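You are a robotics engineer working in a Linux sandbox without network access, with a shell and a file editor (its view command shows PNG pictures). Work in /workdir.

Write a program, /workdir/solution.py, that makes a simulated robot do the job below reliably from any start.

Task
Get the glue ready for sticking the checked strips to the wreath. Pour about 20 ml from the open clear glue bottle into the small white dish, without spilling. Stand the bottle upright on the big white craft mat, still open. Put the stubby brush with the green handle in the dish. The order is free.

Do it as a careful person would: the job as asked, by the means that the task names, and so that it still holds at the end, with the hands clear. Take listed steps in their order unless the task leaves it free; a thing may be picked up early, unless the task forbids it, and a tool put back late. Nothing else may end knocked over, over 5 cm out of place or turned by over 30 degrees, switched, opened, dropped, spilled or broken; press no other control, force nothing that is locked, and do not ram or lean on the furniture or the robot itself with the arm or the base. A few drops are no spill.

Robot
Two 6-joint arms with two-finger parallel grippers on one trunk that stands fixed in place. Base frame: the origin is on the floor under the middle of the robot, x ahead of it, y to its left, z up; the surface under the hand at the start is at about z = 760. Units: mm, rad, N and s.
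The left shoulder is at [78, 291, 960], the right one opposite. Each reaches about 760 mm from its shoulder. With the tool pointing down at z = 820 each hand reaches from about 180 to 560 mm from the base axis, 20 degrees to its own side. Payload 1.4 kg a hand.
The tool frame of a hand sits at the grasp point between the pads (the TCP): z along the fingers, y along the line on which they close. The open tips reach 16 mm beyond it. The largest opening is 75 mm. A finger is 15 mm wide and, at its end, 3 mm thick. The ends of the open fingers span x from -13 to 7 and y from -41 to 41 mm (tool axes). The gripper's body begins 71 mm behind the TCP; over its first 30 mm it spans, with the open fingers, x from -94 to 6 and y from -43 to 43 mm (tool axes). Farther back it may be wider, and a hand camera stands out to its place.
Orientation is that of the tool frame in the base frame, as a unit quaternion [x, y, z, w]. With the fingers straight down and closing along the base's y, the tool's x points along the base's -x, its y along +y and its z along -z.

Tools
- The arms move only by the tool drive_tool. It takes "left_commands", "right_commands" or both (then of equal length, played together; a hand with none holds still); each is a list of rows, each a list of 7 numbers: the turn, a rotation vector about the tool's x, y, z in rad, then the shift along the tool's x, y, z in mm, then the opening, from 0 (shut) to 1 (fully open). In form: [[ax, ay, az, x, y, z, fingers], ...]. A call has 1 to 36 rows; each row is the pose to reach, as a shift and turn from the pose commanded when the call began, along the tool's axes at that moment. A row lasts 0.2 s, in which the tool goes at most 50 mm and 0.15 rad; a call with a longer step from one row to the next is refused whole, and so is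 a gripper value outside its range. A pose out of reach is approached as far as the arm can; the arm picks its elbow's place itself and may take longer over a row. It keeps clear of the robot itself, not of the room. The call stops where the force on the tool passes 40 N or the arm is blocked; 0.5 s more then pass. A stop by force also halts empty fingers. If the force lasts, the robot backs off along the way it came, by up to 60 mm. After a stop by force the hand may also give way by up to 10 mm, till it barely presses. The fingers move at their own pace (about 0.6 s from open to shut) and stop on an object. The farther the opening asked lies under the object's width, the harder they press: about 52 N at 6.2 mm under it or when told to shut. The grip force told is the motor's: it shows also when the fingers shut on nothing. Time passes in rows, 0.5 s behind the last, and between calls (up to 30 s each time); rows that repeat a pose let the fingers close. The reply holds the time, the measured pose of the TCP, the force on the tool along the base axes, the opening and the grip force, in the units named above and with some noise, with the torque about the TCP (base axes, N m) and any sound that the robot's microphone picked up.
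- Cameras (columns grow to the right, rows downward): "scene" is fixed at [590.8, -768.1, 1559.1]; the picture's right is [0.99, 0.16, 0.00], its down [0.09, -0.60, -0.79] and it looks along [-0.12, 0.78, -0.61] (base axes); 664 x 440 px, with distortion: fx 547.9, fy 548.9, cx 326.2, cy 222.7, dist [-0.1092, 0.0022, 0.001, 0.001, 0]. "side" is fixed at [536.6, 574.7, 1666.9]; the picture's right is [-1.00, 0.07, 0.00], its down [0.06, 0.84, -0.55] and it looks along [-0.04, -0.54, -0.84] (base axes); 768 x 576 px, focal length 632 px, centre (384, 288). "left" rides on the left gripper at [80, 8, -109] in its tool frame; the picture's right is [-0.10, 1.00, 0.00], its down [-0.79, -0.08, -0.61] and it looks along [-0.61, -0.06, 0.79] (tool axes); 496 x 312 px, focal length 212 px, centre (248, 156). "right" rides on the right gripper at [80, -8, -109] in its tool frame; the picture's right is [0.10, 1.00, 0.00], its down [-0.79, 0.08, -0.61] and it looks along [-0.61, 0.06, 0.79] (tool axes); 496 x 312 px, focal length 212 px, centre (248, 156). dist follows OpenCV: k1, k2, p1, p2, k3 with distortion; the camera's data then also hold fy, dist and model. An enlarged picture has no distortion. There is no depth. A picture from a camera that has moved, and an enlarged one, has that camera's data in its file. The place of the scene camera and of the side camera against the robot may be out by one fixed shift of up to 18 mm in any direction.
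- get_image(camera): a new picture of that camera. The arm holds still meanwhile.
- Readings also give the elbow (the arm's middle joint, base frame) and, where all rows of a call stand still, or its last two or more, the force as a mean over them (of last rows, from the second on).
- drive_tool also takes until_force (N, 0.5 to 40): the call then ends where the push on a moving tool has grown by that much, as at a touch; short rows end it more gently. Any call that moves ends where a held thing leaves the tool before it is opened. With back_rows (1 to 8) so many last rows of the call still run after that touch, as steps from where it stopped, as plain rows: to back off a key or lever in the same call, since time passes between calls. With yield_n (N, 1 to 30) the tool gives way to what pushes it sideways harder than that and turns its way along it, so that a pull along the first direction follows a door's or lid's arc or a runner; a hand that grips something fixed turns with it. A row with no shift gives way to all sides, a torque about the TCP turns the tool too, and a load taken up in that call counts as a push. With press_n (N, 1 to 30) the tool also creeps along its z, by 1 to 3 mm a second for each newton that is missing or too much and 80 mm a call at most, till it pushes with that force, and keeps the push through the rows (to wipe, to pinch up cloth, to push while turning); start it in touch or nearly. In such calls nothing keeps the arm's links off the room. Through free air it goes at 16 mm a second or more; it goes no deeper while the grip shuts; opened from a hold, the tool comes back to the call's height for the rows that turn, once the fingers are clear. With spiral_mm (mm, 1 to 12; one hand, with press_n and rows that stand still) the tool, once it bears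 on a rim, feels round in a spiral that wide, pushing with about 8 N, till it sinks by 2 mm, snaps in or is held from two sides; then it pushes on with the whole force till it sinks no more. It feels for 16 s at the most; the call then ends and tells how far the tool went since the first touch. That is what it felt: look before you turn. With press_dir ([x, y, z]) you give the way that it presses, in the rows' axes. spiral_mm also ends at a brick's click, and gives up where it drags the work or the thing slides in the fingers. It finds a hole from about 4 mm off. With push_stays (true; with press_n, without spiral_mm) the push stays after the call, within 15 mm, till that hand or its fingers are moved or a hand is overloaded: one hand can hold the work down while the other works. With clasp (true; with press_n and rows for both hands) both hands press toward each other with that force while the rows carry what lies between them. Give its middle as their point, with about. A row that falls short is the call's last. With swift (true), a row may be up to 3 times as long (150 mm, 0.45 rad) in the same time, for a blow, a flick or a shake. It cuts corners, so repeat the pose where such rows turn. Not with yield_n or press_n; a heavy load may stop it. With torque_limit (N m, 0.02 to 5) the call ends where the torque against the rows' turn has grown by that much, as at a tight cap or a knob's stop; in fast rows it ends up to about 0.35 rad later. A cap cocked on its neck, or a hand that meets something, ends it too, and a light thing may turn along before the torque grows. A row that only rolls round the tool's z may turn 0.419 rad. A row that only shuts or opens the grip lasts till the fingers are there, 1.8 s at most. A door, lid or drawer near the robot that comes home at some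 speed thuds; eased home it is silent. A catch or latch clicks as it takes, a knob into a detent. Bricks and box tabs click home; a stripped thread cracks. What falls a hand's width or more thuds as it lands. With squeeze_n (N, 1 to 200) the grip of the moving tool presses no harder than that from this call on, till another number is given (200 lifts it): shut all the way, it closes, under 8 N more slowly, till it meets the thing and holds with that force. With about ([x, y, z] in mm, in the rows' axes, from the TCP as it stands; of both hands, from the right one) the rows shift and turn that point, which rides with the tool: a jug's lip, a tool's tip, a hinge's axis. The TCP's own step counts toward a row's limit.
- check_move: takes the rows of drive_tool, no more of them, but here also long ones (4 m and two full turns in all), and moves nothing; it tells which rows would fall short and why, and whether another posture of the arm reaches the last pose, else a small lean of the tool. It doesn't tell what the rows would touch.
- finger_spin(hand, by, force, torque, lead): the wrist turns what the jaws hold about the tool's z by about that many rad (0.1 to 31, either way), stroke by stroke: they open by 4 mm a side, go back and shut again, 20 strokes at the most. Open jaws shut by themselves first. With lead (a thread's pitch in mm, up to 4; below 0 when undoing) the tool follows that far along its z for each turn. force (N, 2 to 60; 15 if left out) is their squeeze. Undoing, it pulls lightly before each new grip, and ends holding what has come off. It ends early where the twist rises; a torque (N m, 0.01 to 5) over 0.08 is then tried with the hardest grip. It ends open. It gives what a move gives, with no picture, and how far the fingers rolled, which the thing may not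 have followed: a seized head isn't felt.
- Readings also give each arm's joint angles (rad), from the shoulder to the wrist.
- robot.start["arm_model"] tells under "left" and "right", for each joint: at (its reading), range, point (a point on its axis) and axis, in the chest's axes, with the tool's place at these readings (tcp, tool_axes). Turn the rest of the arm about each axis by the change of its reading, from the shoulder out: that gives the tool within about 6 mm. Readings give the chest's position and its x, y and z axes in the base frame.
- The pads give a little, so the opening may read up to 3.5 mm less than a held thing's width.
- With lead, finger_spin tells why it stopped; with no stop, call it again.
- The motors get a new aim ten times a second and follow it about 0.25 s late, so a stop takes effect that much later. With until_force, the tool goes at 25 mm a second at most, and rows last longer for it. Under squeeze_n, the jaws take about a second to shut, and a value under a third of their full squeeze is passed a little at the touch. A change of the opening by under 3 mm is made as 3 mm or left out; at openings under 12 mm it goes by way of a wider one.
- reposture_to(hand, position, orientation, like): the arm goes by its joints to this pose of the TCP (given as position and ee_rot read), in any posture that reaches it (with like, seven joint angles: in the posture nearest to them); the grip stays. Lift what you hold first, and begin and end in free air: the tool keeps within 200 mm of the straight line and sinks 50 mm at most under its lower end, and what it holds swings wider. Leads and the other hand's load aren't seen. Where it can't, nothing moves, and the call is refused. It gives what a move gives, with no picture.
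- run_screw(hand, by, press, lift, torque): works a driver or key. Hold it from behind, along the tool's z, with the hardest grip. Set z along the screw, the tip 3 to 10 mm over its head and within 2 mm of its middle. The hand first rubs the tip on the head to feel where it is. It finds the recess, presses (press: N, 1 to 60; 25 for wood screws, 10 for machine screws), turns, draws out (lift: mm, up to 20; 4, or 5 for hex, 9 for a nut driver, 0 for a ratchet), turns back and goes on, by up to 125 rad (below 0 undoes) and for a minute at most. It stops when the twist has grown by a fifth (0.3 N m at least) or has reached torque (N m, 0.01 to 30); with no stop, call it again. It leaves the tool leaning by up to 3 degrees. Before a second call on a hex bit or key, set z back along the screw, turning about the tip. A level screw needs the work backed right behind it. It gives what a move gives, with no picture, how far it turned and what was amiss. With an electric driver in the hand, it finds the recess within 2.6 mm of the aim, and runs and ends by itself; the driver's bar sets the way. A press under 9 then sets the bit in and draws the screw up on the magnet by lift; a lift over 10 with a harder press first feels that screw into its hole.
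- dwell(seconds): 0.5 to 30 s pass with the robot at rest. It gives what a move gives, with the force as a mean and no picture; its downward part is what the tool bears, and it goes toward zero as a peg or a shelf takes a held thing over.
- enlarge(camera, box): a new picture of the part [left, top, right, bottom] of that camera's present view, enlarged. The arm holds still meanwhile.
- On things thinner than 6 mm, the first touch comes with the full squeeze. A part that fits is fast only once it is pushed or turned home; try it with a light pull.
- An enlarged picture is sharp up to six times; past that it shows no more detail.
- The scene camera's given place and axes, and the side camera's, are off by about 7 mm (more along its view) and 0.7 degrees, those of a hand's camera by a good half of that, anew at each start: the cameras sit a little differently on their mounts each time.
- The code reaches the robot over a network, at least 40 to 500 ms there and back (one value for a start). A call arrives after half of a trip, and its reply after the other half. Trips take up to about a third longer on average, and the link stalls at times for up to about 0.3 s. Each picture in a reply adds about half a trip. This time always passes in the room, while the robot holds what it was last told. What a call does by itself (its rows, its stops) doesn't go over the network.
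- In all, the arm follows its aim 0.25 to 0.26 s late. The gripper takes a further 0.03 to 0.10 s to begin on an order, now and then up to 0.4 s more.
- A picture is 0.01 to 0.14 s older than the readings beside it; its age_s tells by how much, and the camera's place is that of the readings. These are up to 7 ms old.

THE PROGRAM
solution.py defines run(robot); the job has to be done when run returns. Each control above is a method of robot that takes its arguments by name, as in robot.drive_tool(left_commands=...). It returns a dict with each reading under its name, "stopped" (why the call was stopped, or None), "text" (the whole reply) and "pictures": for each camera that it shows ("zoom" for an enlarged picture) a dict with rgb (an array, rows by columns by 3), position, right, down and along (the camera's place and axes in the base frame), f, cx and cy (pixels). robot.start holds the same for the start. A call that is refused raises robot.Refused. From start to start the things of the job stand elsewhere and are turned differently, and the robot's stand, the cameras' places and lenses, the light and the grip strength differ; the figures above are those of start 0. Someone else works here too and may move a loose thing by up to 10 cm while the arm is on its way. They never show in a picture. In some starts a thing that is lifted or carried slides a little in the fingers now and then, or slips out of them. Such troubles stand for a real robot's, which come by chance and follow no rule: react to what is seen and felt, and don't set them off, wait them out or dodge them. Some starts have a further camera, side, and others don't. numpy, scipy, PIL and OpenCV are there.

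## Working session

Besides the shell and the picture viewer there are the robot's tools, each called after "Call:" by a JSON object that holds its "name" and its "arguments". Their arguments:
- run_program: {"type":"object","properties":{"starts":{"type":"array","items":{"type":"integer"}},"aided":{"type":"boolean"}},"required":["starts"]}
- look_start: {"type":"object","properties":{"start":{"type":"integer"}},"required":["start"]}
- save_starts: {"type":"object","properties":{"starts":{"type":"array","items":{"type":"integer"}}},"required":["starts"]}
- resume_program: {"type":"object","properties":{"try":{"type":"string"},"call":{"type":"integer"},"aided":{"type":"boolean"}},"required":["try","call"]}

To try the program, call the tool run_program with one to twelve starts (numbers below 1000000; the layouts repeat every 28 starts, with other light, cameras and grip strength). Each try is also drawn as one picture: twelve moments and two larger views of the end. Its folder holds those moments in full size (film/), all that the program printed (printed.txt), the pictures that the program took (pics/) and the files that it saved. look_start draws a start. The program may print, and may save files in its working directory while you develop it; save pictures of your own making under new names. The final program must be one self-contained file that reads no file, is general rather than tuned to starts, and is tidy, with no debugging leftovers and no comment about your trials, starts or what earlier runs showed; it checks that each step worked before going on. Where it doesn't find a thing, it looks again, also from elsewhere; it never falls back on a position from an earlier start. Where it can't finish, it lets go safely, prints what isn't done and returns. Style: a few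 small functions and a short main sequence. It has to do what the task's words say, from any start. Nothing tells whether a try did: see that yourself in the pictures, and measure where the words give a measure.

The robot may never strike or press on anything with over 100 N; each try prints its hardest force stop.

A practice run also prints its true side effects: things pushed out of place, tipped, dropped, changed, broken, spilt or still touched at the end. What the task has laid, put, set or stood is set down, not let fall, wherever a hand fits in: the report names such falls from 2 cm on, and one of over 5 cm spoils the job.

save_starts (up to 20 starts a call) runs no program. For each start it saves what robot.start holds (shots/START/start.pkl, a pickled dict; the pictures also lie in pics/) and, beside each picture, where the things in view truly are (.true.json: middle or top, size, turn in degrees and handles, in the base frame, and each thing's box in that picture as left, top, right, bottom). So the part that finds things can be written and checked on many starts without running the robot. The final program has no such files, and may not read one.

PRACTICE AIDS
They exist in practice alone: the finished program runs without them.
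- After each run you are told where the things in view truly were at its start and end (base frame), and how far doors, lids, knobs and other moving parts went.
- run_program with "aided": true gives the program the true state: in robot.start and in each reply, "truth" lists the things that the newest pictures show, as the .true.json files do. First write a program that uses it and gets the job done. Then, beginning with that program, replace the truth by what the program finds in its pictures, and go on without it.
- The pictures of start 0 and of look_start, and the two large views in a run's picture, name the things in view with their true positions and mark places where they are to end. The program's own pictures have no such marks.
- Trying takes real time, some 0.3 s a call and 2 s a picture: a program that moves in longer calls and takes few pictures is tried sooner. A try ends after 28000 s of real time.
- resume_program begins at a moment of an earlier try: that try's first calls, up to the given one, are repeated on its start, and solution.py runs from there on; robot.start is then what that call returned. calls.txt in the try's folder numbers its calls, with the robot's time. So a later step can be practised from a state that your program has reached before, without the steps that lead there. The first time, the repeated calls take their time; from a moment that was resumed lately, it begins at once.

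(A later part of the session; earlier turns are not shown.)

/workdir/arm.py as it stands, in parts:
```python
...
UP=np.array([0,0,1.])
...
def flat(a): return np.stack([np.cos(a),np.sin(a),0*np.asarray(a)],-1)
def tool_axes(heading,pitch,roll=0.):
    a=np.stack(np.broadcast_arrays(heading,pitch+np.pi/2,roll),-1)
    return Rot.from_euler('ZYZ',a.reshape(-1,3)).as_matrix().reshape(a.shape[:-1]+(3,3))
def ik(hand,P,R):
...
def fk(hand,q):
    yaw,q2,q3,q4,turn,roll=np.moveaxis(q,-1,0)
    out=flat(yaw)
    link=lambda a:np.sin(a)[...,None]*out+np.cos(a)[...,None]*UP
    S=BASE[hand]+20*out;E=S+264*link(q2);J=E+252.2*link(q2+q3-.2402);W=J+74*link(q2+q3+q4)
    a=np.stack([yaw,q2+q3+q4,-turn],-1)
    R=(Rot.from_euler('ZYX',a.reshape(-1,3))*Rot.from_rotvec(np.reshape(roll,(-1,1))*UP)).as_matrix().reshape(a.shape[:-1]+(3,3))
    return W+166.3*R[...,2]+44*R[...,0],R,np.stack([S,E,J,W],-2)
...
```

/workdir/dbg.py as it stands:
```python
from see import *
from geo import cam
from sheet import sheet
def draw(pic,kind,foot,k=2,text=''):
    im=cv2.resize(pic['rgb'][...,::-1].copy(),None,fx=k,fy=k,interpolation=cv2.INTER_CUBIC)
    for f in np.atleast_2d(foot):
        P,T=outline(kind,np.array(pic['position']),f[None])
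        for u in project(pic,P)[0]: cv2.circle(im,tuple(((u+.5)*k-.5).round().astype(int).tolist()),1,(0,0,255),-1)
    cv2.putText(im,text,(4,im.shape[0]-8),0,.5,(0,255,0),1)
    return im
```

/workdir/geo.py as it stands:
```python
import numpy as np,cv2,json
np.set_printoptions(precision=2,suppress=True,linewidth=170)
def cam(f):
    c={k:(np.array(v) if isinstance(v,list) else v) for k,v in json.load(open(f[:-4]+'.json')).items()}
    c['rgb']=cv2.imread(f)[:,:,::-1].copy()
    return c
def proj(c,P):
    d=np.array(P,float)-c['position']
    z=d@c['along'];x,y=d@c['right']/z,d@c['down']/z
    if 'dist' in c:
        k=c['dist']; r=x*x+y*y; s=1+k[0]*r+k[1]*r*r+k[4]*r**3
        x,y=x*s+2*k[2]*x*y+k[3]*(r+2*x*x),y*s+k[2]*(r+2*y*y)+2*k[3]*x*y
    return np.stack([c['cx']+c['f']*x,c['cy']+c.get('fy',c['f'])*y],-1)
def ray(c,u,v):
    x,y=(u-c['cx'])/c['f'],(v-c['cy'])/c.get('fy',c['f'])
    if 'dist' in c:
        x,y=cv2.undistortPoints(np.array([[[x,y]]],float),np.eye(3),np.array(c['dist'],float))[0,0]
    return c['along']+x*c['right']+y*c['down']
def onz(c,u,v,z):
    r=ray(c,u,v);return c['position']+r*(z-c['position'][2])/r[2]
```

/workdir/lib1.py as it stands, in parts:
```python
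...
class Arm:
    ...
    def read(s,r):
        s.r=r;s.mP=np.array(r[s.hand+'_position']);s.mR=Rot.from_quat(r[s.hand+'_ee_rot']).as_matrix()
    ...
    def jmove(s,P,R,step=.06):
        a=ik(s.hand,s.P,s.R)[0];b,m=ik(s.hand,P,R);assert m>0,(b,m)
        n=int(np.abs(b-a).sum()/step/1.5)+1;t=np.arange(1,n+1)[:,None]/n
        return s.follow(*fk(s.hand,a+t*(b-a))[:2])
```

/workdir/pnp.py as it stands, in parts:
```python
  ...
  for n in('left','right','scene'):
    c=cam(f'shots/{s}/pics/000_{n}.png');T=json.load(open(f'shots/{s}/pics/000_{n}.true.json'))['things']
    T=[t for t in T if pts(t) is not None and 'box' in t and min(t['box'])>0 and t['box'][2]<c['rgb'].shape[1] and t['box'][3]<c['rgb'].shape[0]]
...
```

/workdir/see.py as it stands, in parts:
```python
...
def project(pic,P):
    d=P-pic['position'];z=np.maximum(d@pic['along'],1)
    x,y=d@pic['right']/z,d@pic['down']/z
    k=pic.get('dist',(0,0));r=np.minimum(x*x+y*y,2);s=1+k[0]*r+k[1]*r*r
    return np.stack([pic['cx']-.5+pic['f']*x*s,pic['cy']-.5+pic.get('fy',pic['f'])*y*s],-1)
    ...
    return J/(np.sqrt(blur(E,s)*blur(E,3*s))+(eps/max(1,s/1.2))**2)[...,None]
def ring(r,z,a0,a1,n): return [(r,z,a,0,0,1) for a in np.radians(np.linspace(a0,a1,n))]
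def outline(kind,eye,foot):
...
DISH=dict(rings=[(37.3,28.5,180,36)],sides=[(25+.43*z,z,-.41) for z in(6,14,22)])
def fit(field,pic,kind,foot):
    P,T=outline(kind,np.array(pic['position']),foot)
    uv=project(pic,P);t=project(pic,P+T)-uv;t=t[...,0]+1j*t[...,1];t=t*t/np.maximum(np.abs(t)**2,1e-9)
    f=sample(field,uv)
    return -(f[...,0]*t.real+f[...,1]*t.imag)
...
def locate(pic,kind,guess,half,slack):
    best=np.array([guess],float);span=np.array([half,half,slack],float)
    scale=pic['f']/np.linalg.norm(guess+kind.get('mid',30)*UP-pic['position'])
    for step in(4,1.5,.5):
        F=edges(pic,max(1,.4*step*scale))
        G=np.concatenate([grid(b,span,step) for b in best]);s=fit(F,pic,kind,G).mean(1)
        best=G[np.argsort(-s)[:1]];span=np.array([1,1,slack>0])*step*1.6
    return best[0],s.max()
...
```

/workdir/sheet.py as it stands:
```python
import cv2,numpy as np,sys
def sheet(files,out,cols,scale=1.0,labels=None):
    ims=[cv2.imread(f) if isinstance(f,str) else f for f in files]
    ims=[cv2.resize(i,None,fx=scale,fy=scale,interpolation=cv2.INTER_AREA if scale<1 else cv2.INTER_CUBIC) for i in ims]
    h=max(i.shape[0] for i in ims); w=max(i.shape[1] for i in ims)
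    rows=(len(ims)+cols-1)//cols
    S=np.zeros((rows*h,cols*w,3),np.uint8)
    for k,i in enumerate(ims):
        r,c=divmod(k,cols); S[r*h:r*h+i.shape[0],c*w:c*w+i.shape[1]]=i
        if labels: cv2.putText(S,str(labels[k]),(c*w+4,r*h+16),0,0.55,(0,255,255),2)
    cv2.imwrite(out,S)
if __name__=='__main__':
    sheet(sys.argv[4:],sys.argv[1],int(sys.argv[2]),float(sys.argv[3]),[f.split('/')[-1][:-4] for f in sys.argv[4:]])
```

View /workdir/v/a.png

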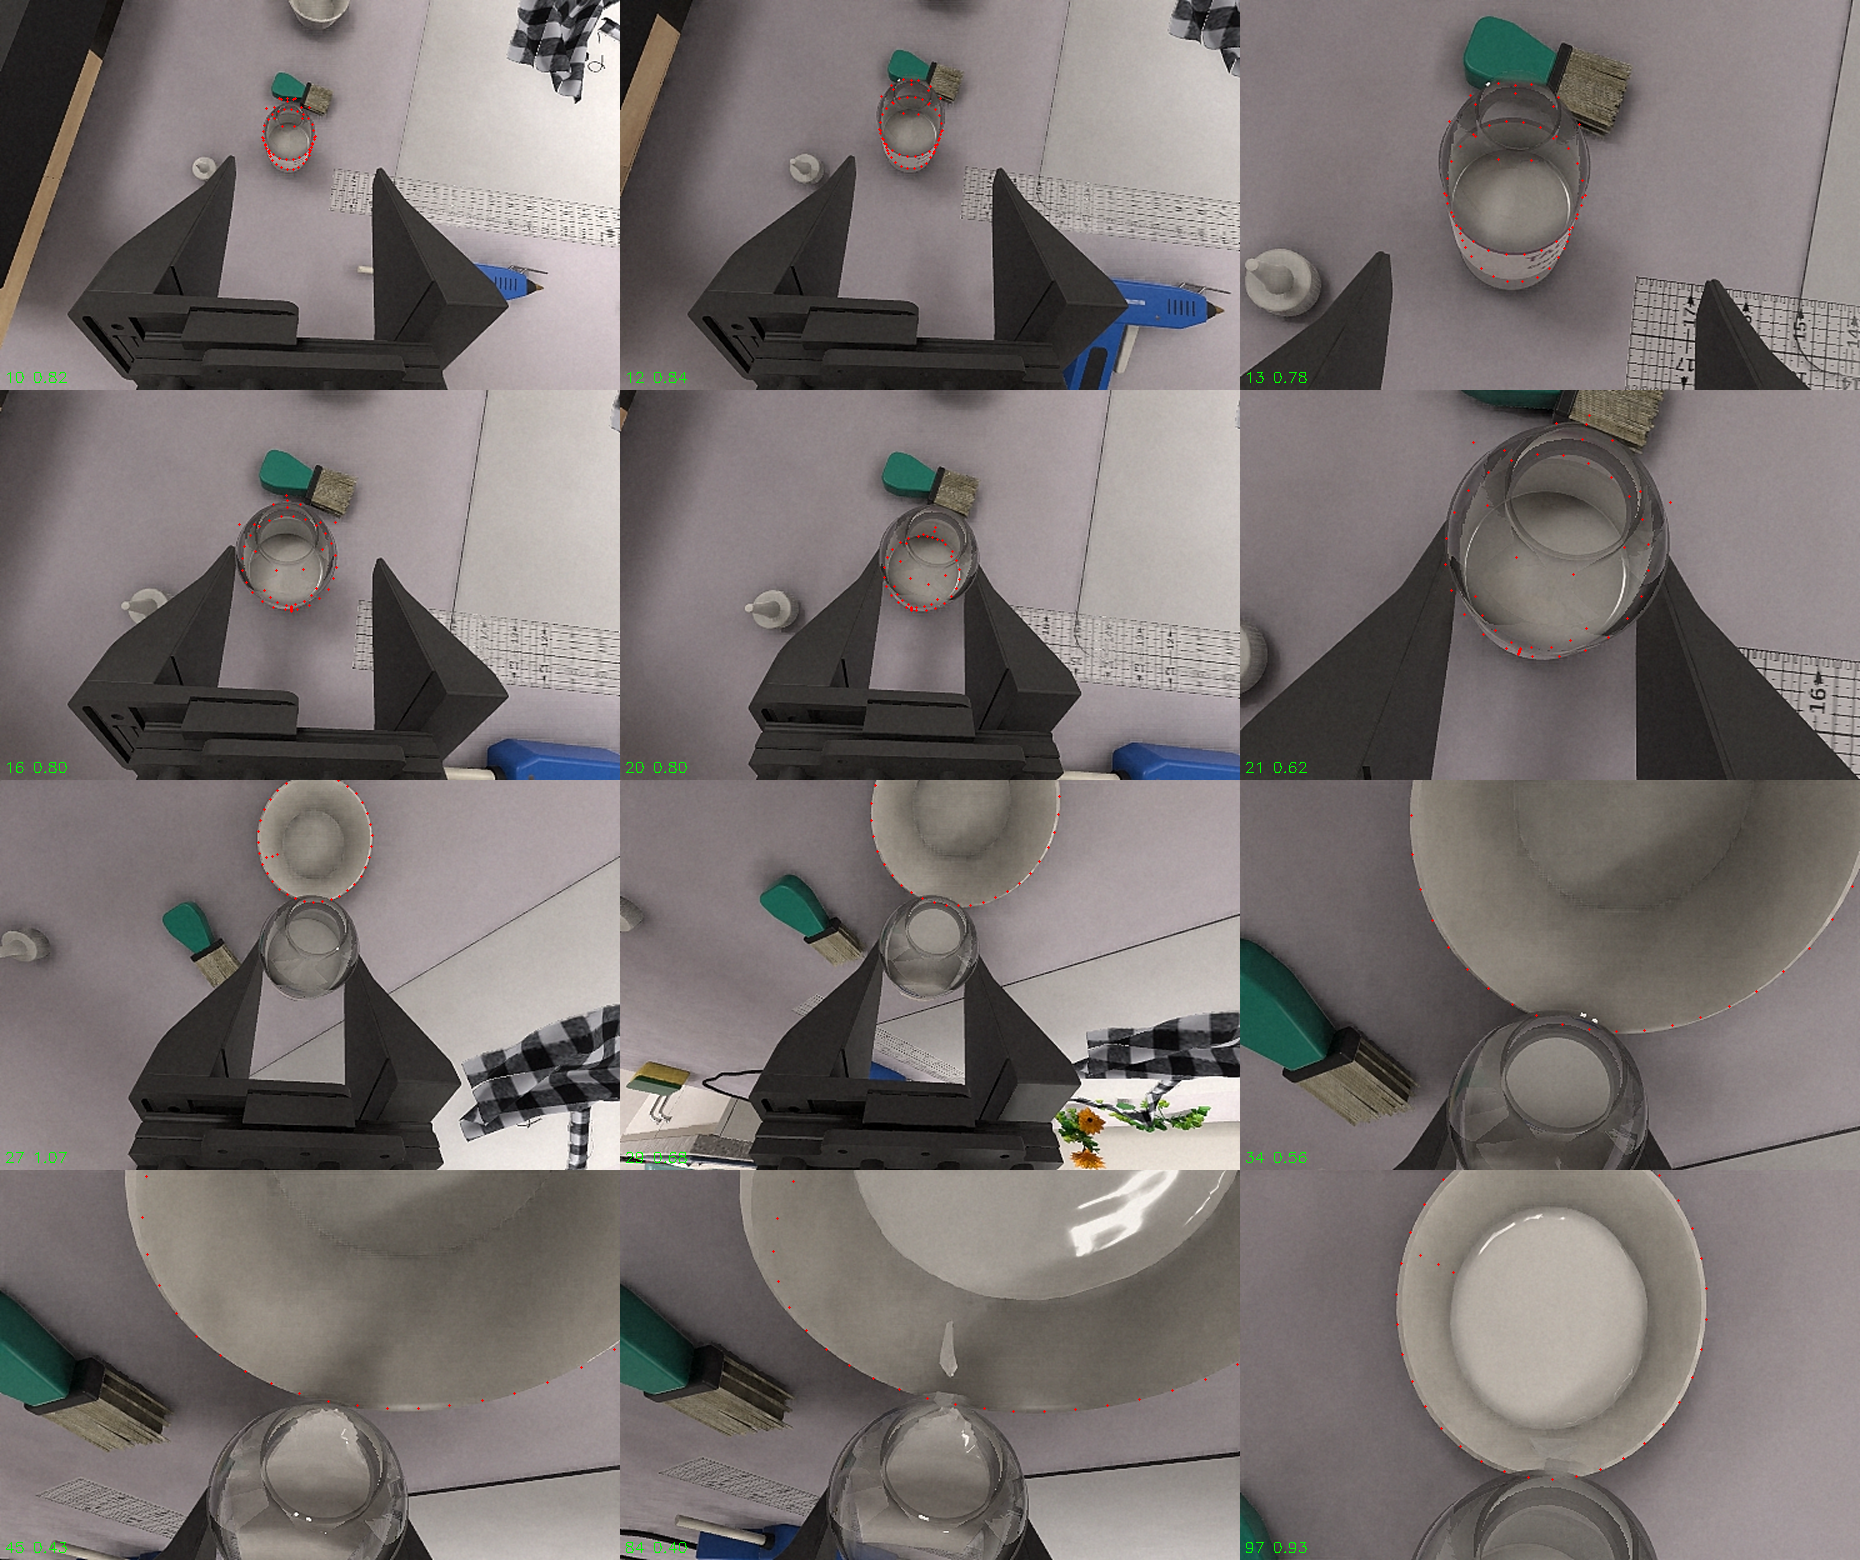

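```bash
cd /workdir && python3 - <<'E'
s=open('see.py').read()
a=s.index('def ring(');b=s.index('def fit(')
s=s[:a]+'''def arc(radius,height,span,count):
    return np.broadcast_arrays(radius,height,np.radians(span)*(2*np.arange(count)+1-count)/count)
def dish_outline(away,above): return [arc(37.3,28.5,180,36)]
def bottle_outline(away,above):
    turn=np.radians(np.linspace(100,260,17))
    lean=np.arctan2(21-away*np.cos(turn),above-90)
    leans=[.22,.26,.32,.7,.8]
    shoulder=np.interp(lean,leans,[22.5,19.6,18.6,18,12]),np.interp(lean,leans,[82,94,97,98,104.5]),turn
    sides=22.5,np.repeat(np.linspace(8,80,7),2),np.arccos(22.5/np.maximum(away,23))*np.tile([-1,1],7)
    return [shoulder,sides,arc(22.6,64.5,85,14),arc(21.5,1.5,70,6),arc(10.2,116,180,10)]
def neck_outline(away,above): return [arc(22.5,82,180,24),arc(10.2,116,180,24)]
BOTTLE,DISH,NECK=bottle_outline,dish_outline,neck_outline
def outline(kind,eye,foot):
    v=eye-foot;away=np.hypot(v[:,:1],v[:,1:2])
    parts=[np.broadcast_arrays(*p,away)[:3] for p in kind(away,v[:,2:])]
    r,z,t=np.concatenate(parts,-1);t=t+np.arctan2(v[:,1:2],v[:,:1])
    return foot[:,None]+r[...,None]*flat(t)+z[...,None]*UP,flat(t+np.pi/2)
'''+s[b:]
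s=s.replace("kind.get('mid',30)","50").replace("t=project(pic,P+T)-uv","t=project(pic,P+.05*T)-uv").replace("1e-9","1e-12")
open('see.py','w').write(s)
E
cat > t2.py <<'E'
from dbg import *
import glob,time
def pic(i): return cam(glob.glob(f'runs/008_start20/pics/{i:03d}*.png')[0])
ims=[]
for i in(10,12,13,104):
    c=pic(i);t=time.time();p,s=locate(c,BOTTLE,np.array([386,-240,760.]),30,20);print(i,p,s,time.time()-t);ims.append(draw(c,BOTTLE,p,1.25,f'{i} {s:.2f}'))
for i in(16,20,21):
    c=pic(i);t=time.time();p,s=locate(c,NECK,np.array([386,-240,760.]),20,20);print(i,p,s,time.time()-t);ims.append(draw(c,NECK,p,1.25,f'{i} {s:.2f}'))
c0=pic(20)
for i in(24,27,29,34,45,86,93,96):
    c=pic(i);c.update({k:c0[k] for k in('position','right','down','along')});p,s=locate(c,NECK,np.array([386,-240,760.]),20,20);print(i,p,s);ims.append(draw(c,NECK,p,1.25,f'{i} {s:.2f}'))
sheet(ims,'v/a.png',3)
E
python3 t2.py
```

```text
10 [ 372.  -245.5  756. ] 0.8588919054117935 0.13448357582092285
12 [ 373.5 -240.5  755.5] 0.9086834628905521 0.11994504928588867
13 [ 373.5 -240.   755. ] 0.8753005166866052 0.12601542472839355
104 [ 381.5 -238.5  754.5] 0.8432359525204112 0.11715054512023926
16 [ 375.5 -233.   754. ] 0.8292466092391155 0.08490824699401855
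20 [ 384.5 -230.   752.5] 0.8295648585915955 0.09007024765014648
21 [ 385.  -230.   753.5] 0.8168720680670356 0.09884762763977051
24 [ 384.  -230.5  747. ] 0.7960028650458728
27 [ 385.  -228.   740.5] 0.8262008646726265
29 [ 385.  -230.5  739.5] 0.8163665597459815
34 [ 384.  -230.   745.5] 0.6880706354876986
45 [ 385.  -229.5  750.5] 0.7240638959580495
86 [ 384.5 -232.5  757. ] 0.7345502333419643
93 [ 385.  -229.5  751. ] 0.761629052736295
96 [ 384.5 -230.   752.5] 0.8410722240012102
```

View /workdir/v/a.png

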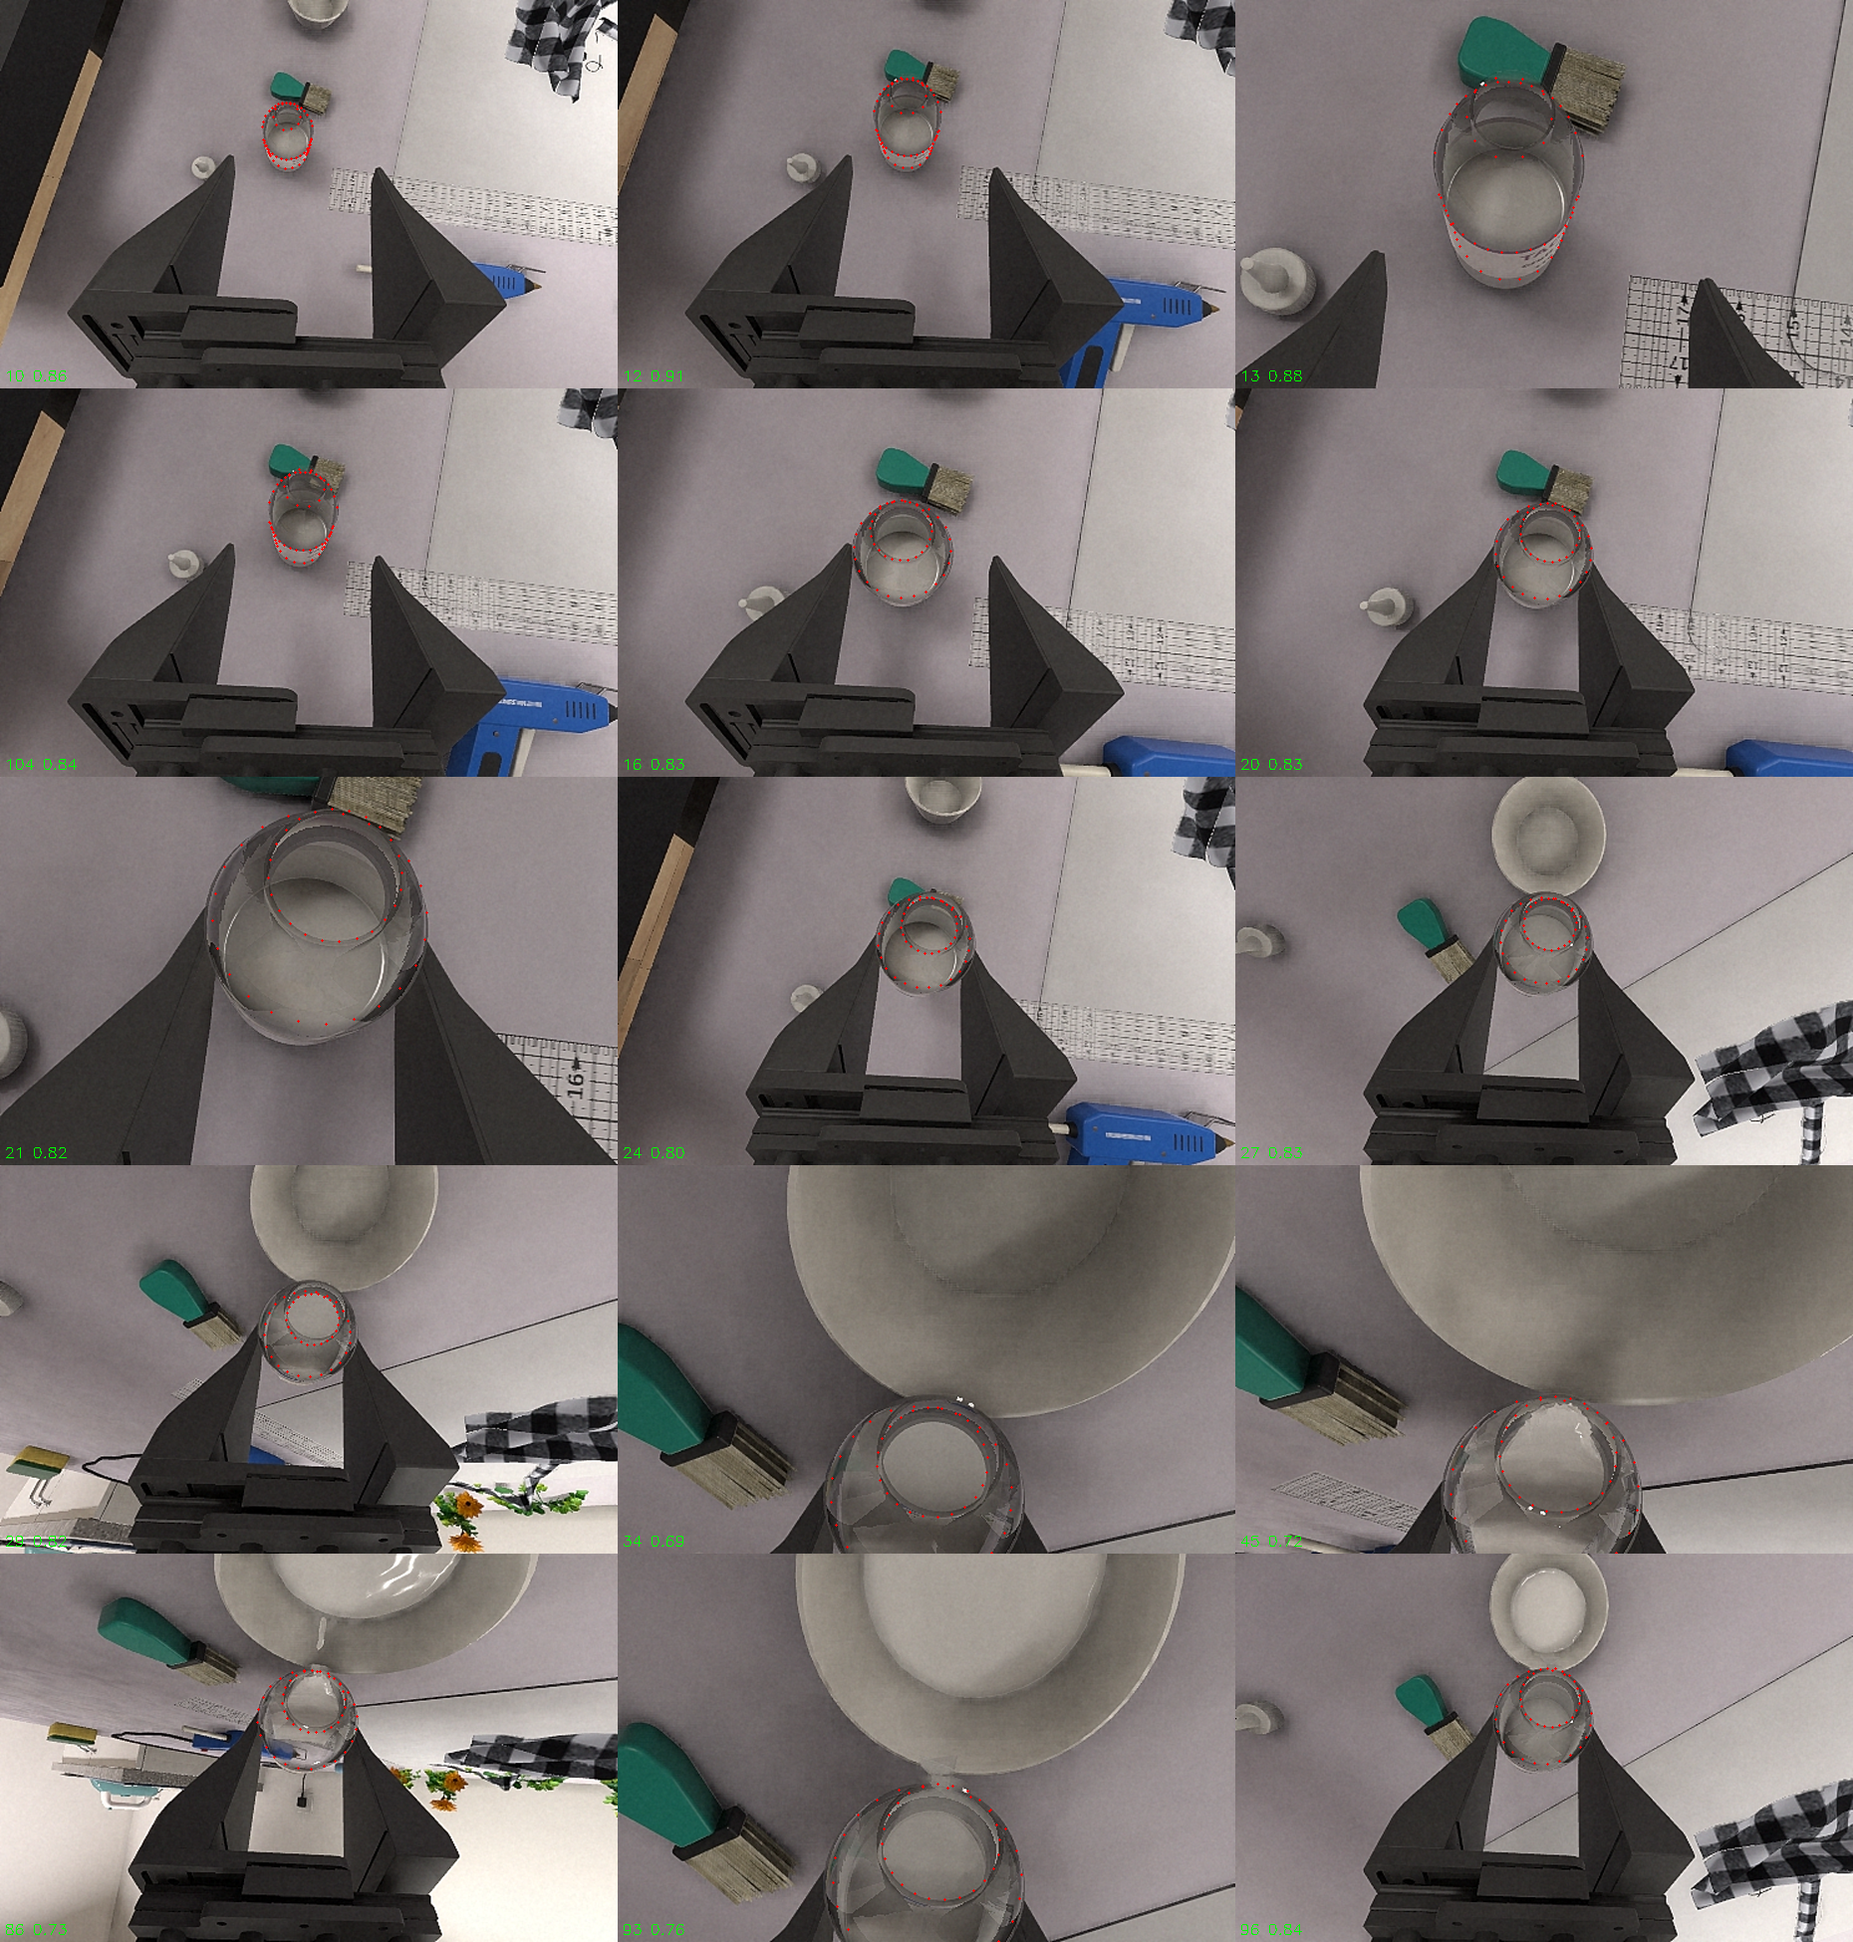

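```bash
cd /workdir && cat > exp3.py <<'E'
def run(robot):
    np.set_printoptions(precision=2,suppress=True)
    A=Arm(robot,'right');L=Arm(robot,'left');L.jmove(np.array([230,500,1020.]),tool_axes(np.radians(50),np.radians(85)))
    P0=np.array([400,-150,960.]);A.jmove(P0,tool_axes(.4,np.pi/2))
    def probe(name,start,R,way,n=16,step=8):
        a=ik('right',A.P,A.R)[0];b,m=ik('right',start,R)
        t=np.arange(1,11)[:,None]/10;Ps,Rs=fk('right',a+t*(b-a))[:2]
        Ps=list(Ps)+[start+np.array(way)*step*k for k in range(1,n+1)];Rs=list(Rs)+[R]*n
        rows=[[*Rot.from_matrix(A.R.T@Q).as_rotvec(),*(A.R.T@(P-A.P)),.6] for P,Q in zip(Ps,Rs)]
        r=robot.check_move(right_commands=np.array(rows).tolist())
        print(name,start,way,'margins',m.round(2),ik('right',Ps[-1],R)[1].round(2),r['text'][:700].replace('\n',' | '))
    d=np.radians
    probe('down h90',np.array([330,-100,800.]),tool_axes(d(90),d(90)),[-1,0,0])
    probe('down h-90 rev',np.array([330,-100,800.]),tool_axes(d(90),d(90),np.pi),[-1,0,0])
    probe('down h0',np.array([380,-100,800.]),tool_axes(d(30),d(90)),[-1,0,0])
    probe('lean',np.array([290,-100,790.]),tool_axes(d(30),d(120)),[-1,0,0])
    probe('top',np.array([150,-50,990.]),tool_axes(d(60),d(90)),[0,0,-1])
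    probe('end',np.array([100,-580,830.]),tool_axes(d(-90),d(110)),[0,1,0],20)
    probe('pour',np.array([330,-50,830.]),tool_axes(d(90),d(135),np.pi),[-1,0,0])
    probe('fingers',np.array([290,-100,863.]),tool_axes(d(0),d(150)),[-1,0,0])
    for c in('scene','side'):robot.get_image(camera=c)
E
(sed '/^if __name__/,$d' arm.py; cat lib1.py exp3.py) > solution.py
```

```text
(no output)
```

Call:
{"name": "run_program", "arguments": {"starts": [9], "aided": true}}

```text
start 9: the program ran to its end; ended at 9 s after 12 calls; force stops 0; side effects: none; picture: runs/009_start9/film.png
truly, at the start (base frame, mm): tacky glue bottle middle [429.0, 190.0, 818.0], turned 32.0 degrees; glue dish middle [211.0, 163.0, 775.0], turned 33.0 degrees; craft mat middle [446.0, 520.0, 761.0], turned -45.0 degrees; stubby brush middle [338.0, 49.0, 767.0], turned -70.0 degrees; near fabric edge middle [363.0, 564.0, 771.0], its own corners [[344.0, 560.0, 764.0], [445.0, 390.0, 763.0], [478.0, 414.0, 765.0], [372.0, 575.0, 772.0]], 67% lying open; fifth clamp jaw middle [137.0, 436.0, 765.0], turned to -0.0 degrees (shut 0.0, open 34.0); glue bottle cap middle [375.0, -21.0, 779.0], turned -45.0 degrees; spring clamp middle [133.0, 423.0, 765.0], turned -30.0 degrees; check fabric middle [411.0, 581.0, 774.0], its own corners [[373.0, 575.0, 772.0], [478.0, 415.0, 767.0], [521.0, 414.0, 771.0], [427.0, 590.0, 779.0]], 48% lying open; thread tangle middle [500.0, 494.0, 764.0]; far fabric edge middle [454.0, 584.0, 773.0], its own corners [[427.0, 590.0, 780.0], [522.0, 415.0, 772.0], [547.0, 432.0, 766.0], [462.0, 593.0, 763.0]], 47% lying open; spring clamp middle [101.0, 483.0, 765.0], turned 21.0 degrees; loose thread middle [522.0, 506.0, 763.0]; fourth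 clamp jaw middle [93.0, 494.0, 765.0], turned to -0.0 degrees (shut 0.0, open 34.0); spring clamp middle [58.0, 516.0, 765.0], turned 67.0 degrees; third clamp jaw middle [45.0, 518.0, 765.0], turned to -0.0 degrees (shut 0.0, open 34.0)
truly, at the end (base frame, mm): tacky glue bottle middle [429.0, 190.0, 818.0], turned 32.0 degrees; glue dish middle [211.0, 163.0, 775.0], turned 33.0 degrees; craft mat middle [446.0, 520.0, 761.0], turned -45.0 degrees; stubby brush middle [338.0, 49.0, 767.0], turned -70.0 degrees; glue bottle cap middle [375.0, -21.0, 779.0], turned -45.0 degrees; fifth clamp jaw middle [137.0, 436.0, 765.0], turned to -0.0 degrees (shut 0.0, open 34.0); spring clamp middle [133.0, 423.0, 765.0], turned -30.0 degrees; spring clamp middle [101.0, 483.0, 765.0], turned 21.0 degrees; fourth clamp jaw middle [93.0, 494.0, 765.0], turned to -0.0 degrees (shut 0.0, open 34.0); near fabric edge middle [363.0, 564.0, 771.0], its own corners [[344.0, 560.0, 764.0], [445.0, 390.0, 763.0], [478.0, 414.0, 765.0], [372.0, 575.0, 772.0]], 67% lying open; spring clamp middle [58.0, 516.0, 765.0], turned 67.0 degrees; third clamp jaw middle [45.0, 518.0, 765.0], turned to -0.0 degrees (shut 0.0, open 34.0); check fabric middle [411.0, 581.0, 774.0], its own corners [[373.0, 575.0, 772.0], [478.0, 415.0, 767.0], [521.0, 414.0, 771.0], [427.0, 590.0, 779.0]], 48% lying open; spring clamp middle [23.0, 559.0, 765.0], turned 33.0 degrees; second clamp jaw middle [13.0, 569.0, 765.0], turned to -0.0 degrees (shut 0.0, open 34.0); far fabric edge middle [454.0, 584.0, 773.0], its own corners [[427.0, 590.0, 780.0], [522.0, 415.0, 772.0], [547.0, 432.0, 766.0], [462.0, 593.0, 763.0]], 47% lying open
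truly, parts that move: fifth clamp jaw turns from 0 (shut) to 34 (open) degrees: -0 at the start, -0 to -0 on the way, -0 at the end; fourth clamp jaw turns from 0 (shut) to 34 (open) degrees: -0 at the start, -0 to -0 on the way, -0 at the end; third clamp jaw turns from 0 (shut) to 34 (open) degrees: -0 at the start, -0 to -0 on the way, -0 at the end; second clamp jaw turns from 0 (shut) to 34 (open) degrees: -0 at the start, -0 to -0 on the way, -0 at the end
down h90 [ 330. -100.  800.] [-1, 0, 0] margins 0.82 0.79 right hand would fall short: row 24, 25, 26 (row 24: the arm would meet the robot's body; short by 11.0 mm and 0.0 rad; no clear posture reaches the last pose from here)
down h-90 rev [ 330. -100.  800.] [-1, 0, 0] margins -0.04 -0.34 right hand would fall short: row 11, 12, 13, 14, 15, 16, 17, 18, 19, 20, 21, 22, 23, 24, 25, 26 (row 11: joint 6 at its end (1 is at the shoulder); short by 9.0 mm and 0.035 rad; no clear posture reaches the last pose from here)
down h0 [ 380. -100.  800.] [-1, 0, 0] margins 0.68 0.9 every row is in reach
lean [ 290. -100.  790.] [-1, 0, 0] margins 0.21 0.52 right hand would fall short: row 23, 24, 25, 26 (row 23: the arm would meet the robot's body; short by 4.0 mm and 0.0 rad; no clear posture reaches the last pose from here)
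top [150. -50. 990.] [0, 0, -1] margins 0.17 0.67 right hand would fall short: row 25, 26 (row 25: the arm would meet the robot's body; short by 5.0 mm and 0.0 rad; no clear posture reaches the last pose from here; it does with the tool turned by [0.262, 0.454, 0.0] rad about the base axes)
end [ 100. -580.  830.] [0, 1, 0] margins 0.37 0.64 right hand would fall short: row 27, 28, 29, 30 (row 27: the arm would meet the robot's body; short by 3.0 mm and 0.0 rad; no clear posture reaches the last pose from here)
pour [330. -50. 830.] [-1, 0, 0] margins -0.57 -0.79 right hand would fall short: row 6, 7, 8, 9, 10, 11, 12, 13, 14, 15, 16, 17, 18, 19, 20, 21, 22, 23, 24, 25, 26 (row 6: joint 4 at its end (1 is at the shoulder); short by 13.0 mm and 0.157 rad; no clear posture reaches the last pose from here)
fingers [ 290. -100.  863.] [-1, 0, 0] margins -0.41 0.06 right hand would fall short: row 3, 4, 5, 6, 7, 8, 9, 10, 11, 12, 13, 14, 15, 16, 17, 18, 19, 20, 21, 22, 23, 25, 26 (row 3: joint 4 at its end (1 is at the shoulder); short by 8.0 mm and 0.052 rad; no clear posture reaches the last pose from here)
```

```bash
cd /workdir && cat pnp.py | head -40; cat > t3.py <<'E'
from dbg import *
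import itertools
def box(c,lo,hi,im,col,k):
    for ax in range(3):
        for s in itertools.product((0,1),repeat=2):
            a=np.zeros(3);o=[i for i in range(3) if i!=ax]
            for i,t in zip(o,s):a[i]=(lo,hi)[t][i]
            P=np.repeat(a[None],20,0);P[:,ax]=np.linspace(lo[ax],hi[ax],20)
            cv2.polylines(im,[((project(c,P)+.5)*k).astype(np.int32)],False,col,1)
ims=[]
for s,n in((3,'scene'),(18,'scene'),(32,'scene'),(1,'side'),(6,'side'),(27,'side')):
    c=cam(f'shots/{s}/pics/000_{n}.png');k=1.2
    im=cv2.resize((255*(c['rgb'][...,::-1]/255.)**.6).astype(np.uint8),None,fx=k,fy=k)
    box(c,(-40,-410,833),(197,410,893),im,(0,0,255),k);ims.append(im)
sheet(ims,'v/a.png',2)
E
python3 t3.py
```

```text
from geo import *
from scipy.optimize import least_squares
from scipy.spatial.transform import Rotation as Rot
def moved(c,x):
    R=Rot.from_rotvec(x[3:6]).as_matrix()
    d=dict(c); d['position']=c['position']+x[:3]
    for k in('right','down','along'): d[k]=R@c[k]
    return d
def pts(t):
    c=np.array(t['centre']);a=np.linspace(0,6.28,40);ring=lambda r,z:np.c_[c[0]+r*np.cos(a),c[1]+r*np.sin(a),np.full(40,z)]
    if t['name']=='glue dish': return np.r_[ring(37.5,789),ring(24,760)]
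    if t['name']=='tacky glue bottle': return np.r_[ring(22,762),ring(22.5,855),ring(10.5,876)]
    if t['name']=='glue bottle cap': return np.r_[ring(13,760),ring(13,775),ring(3,798)]
    if t['name'] in('spring clamp','stubby brush'):
        R=Rot.from_euler('z',t['yaw'],degrees=True).as_matrix()
        return c+np.array([[i,j,k] for i in(-.5,.5) for j in(-.5,.5) for k in(-.5,.5)])*t['size']@R.T
for s in range(14):
  for n in('left','right','scene'):
    c=cam(f'shots/{s}/pics/000_{n}.png');T=json.load(open(f'shots/{s}/pics/000_{n}.true.json'))['things']
    T=[t for t in T if pts(t) is not None and 'box' in t and min(t['box'])>0 and t['box'][2]<c['rgb'].shape[1] and t['box'][3]<c['rgb'].shape[0]]
    if len(T)<3: continue
    def res(x):
        d=moved(c,x);r=[]
        for t in T:
            p=proj(d,pts(t));r+=list(np.r_[p.min(0),p.max(0)]-t['box'])
        return np.r_[r,x[:3]/20]
    o=least_squares(res,np.zeros(6),loss='soft_l1',x_scale=[1,1,1,.002,.002,.002])
    print(s,n,len(T),o.x[:3].round(),np.degrees(o.x[3:]).round(1),np.abs(o.fun).mean().round(2))
```

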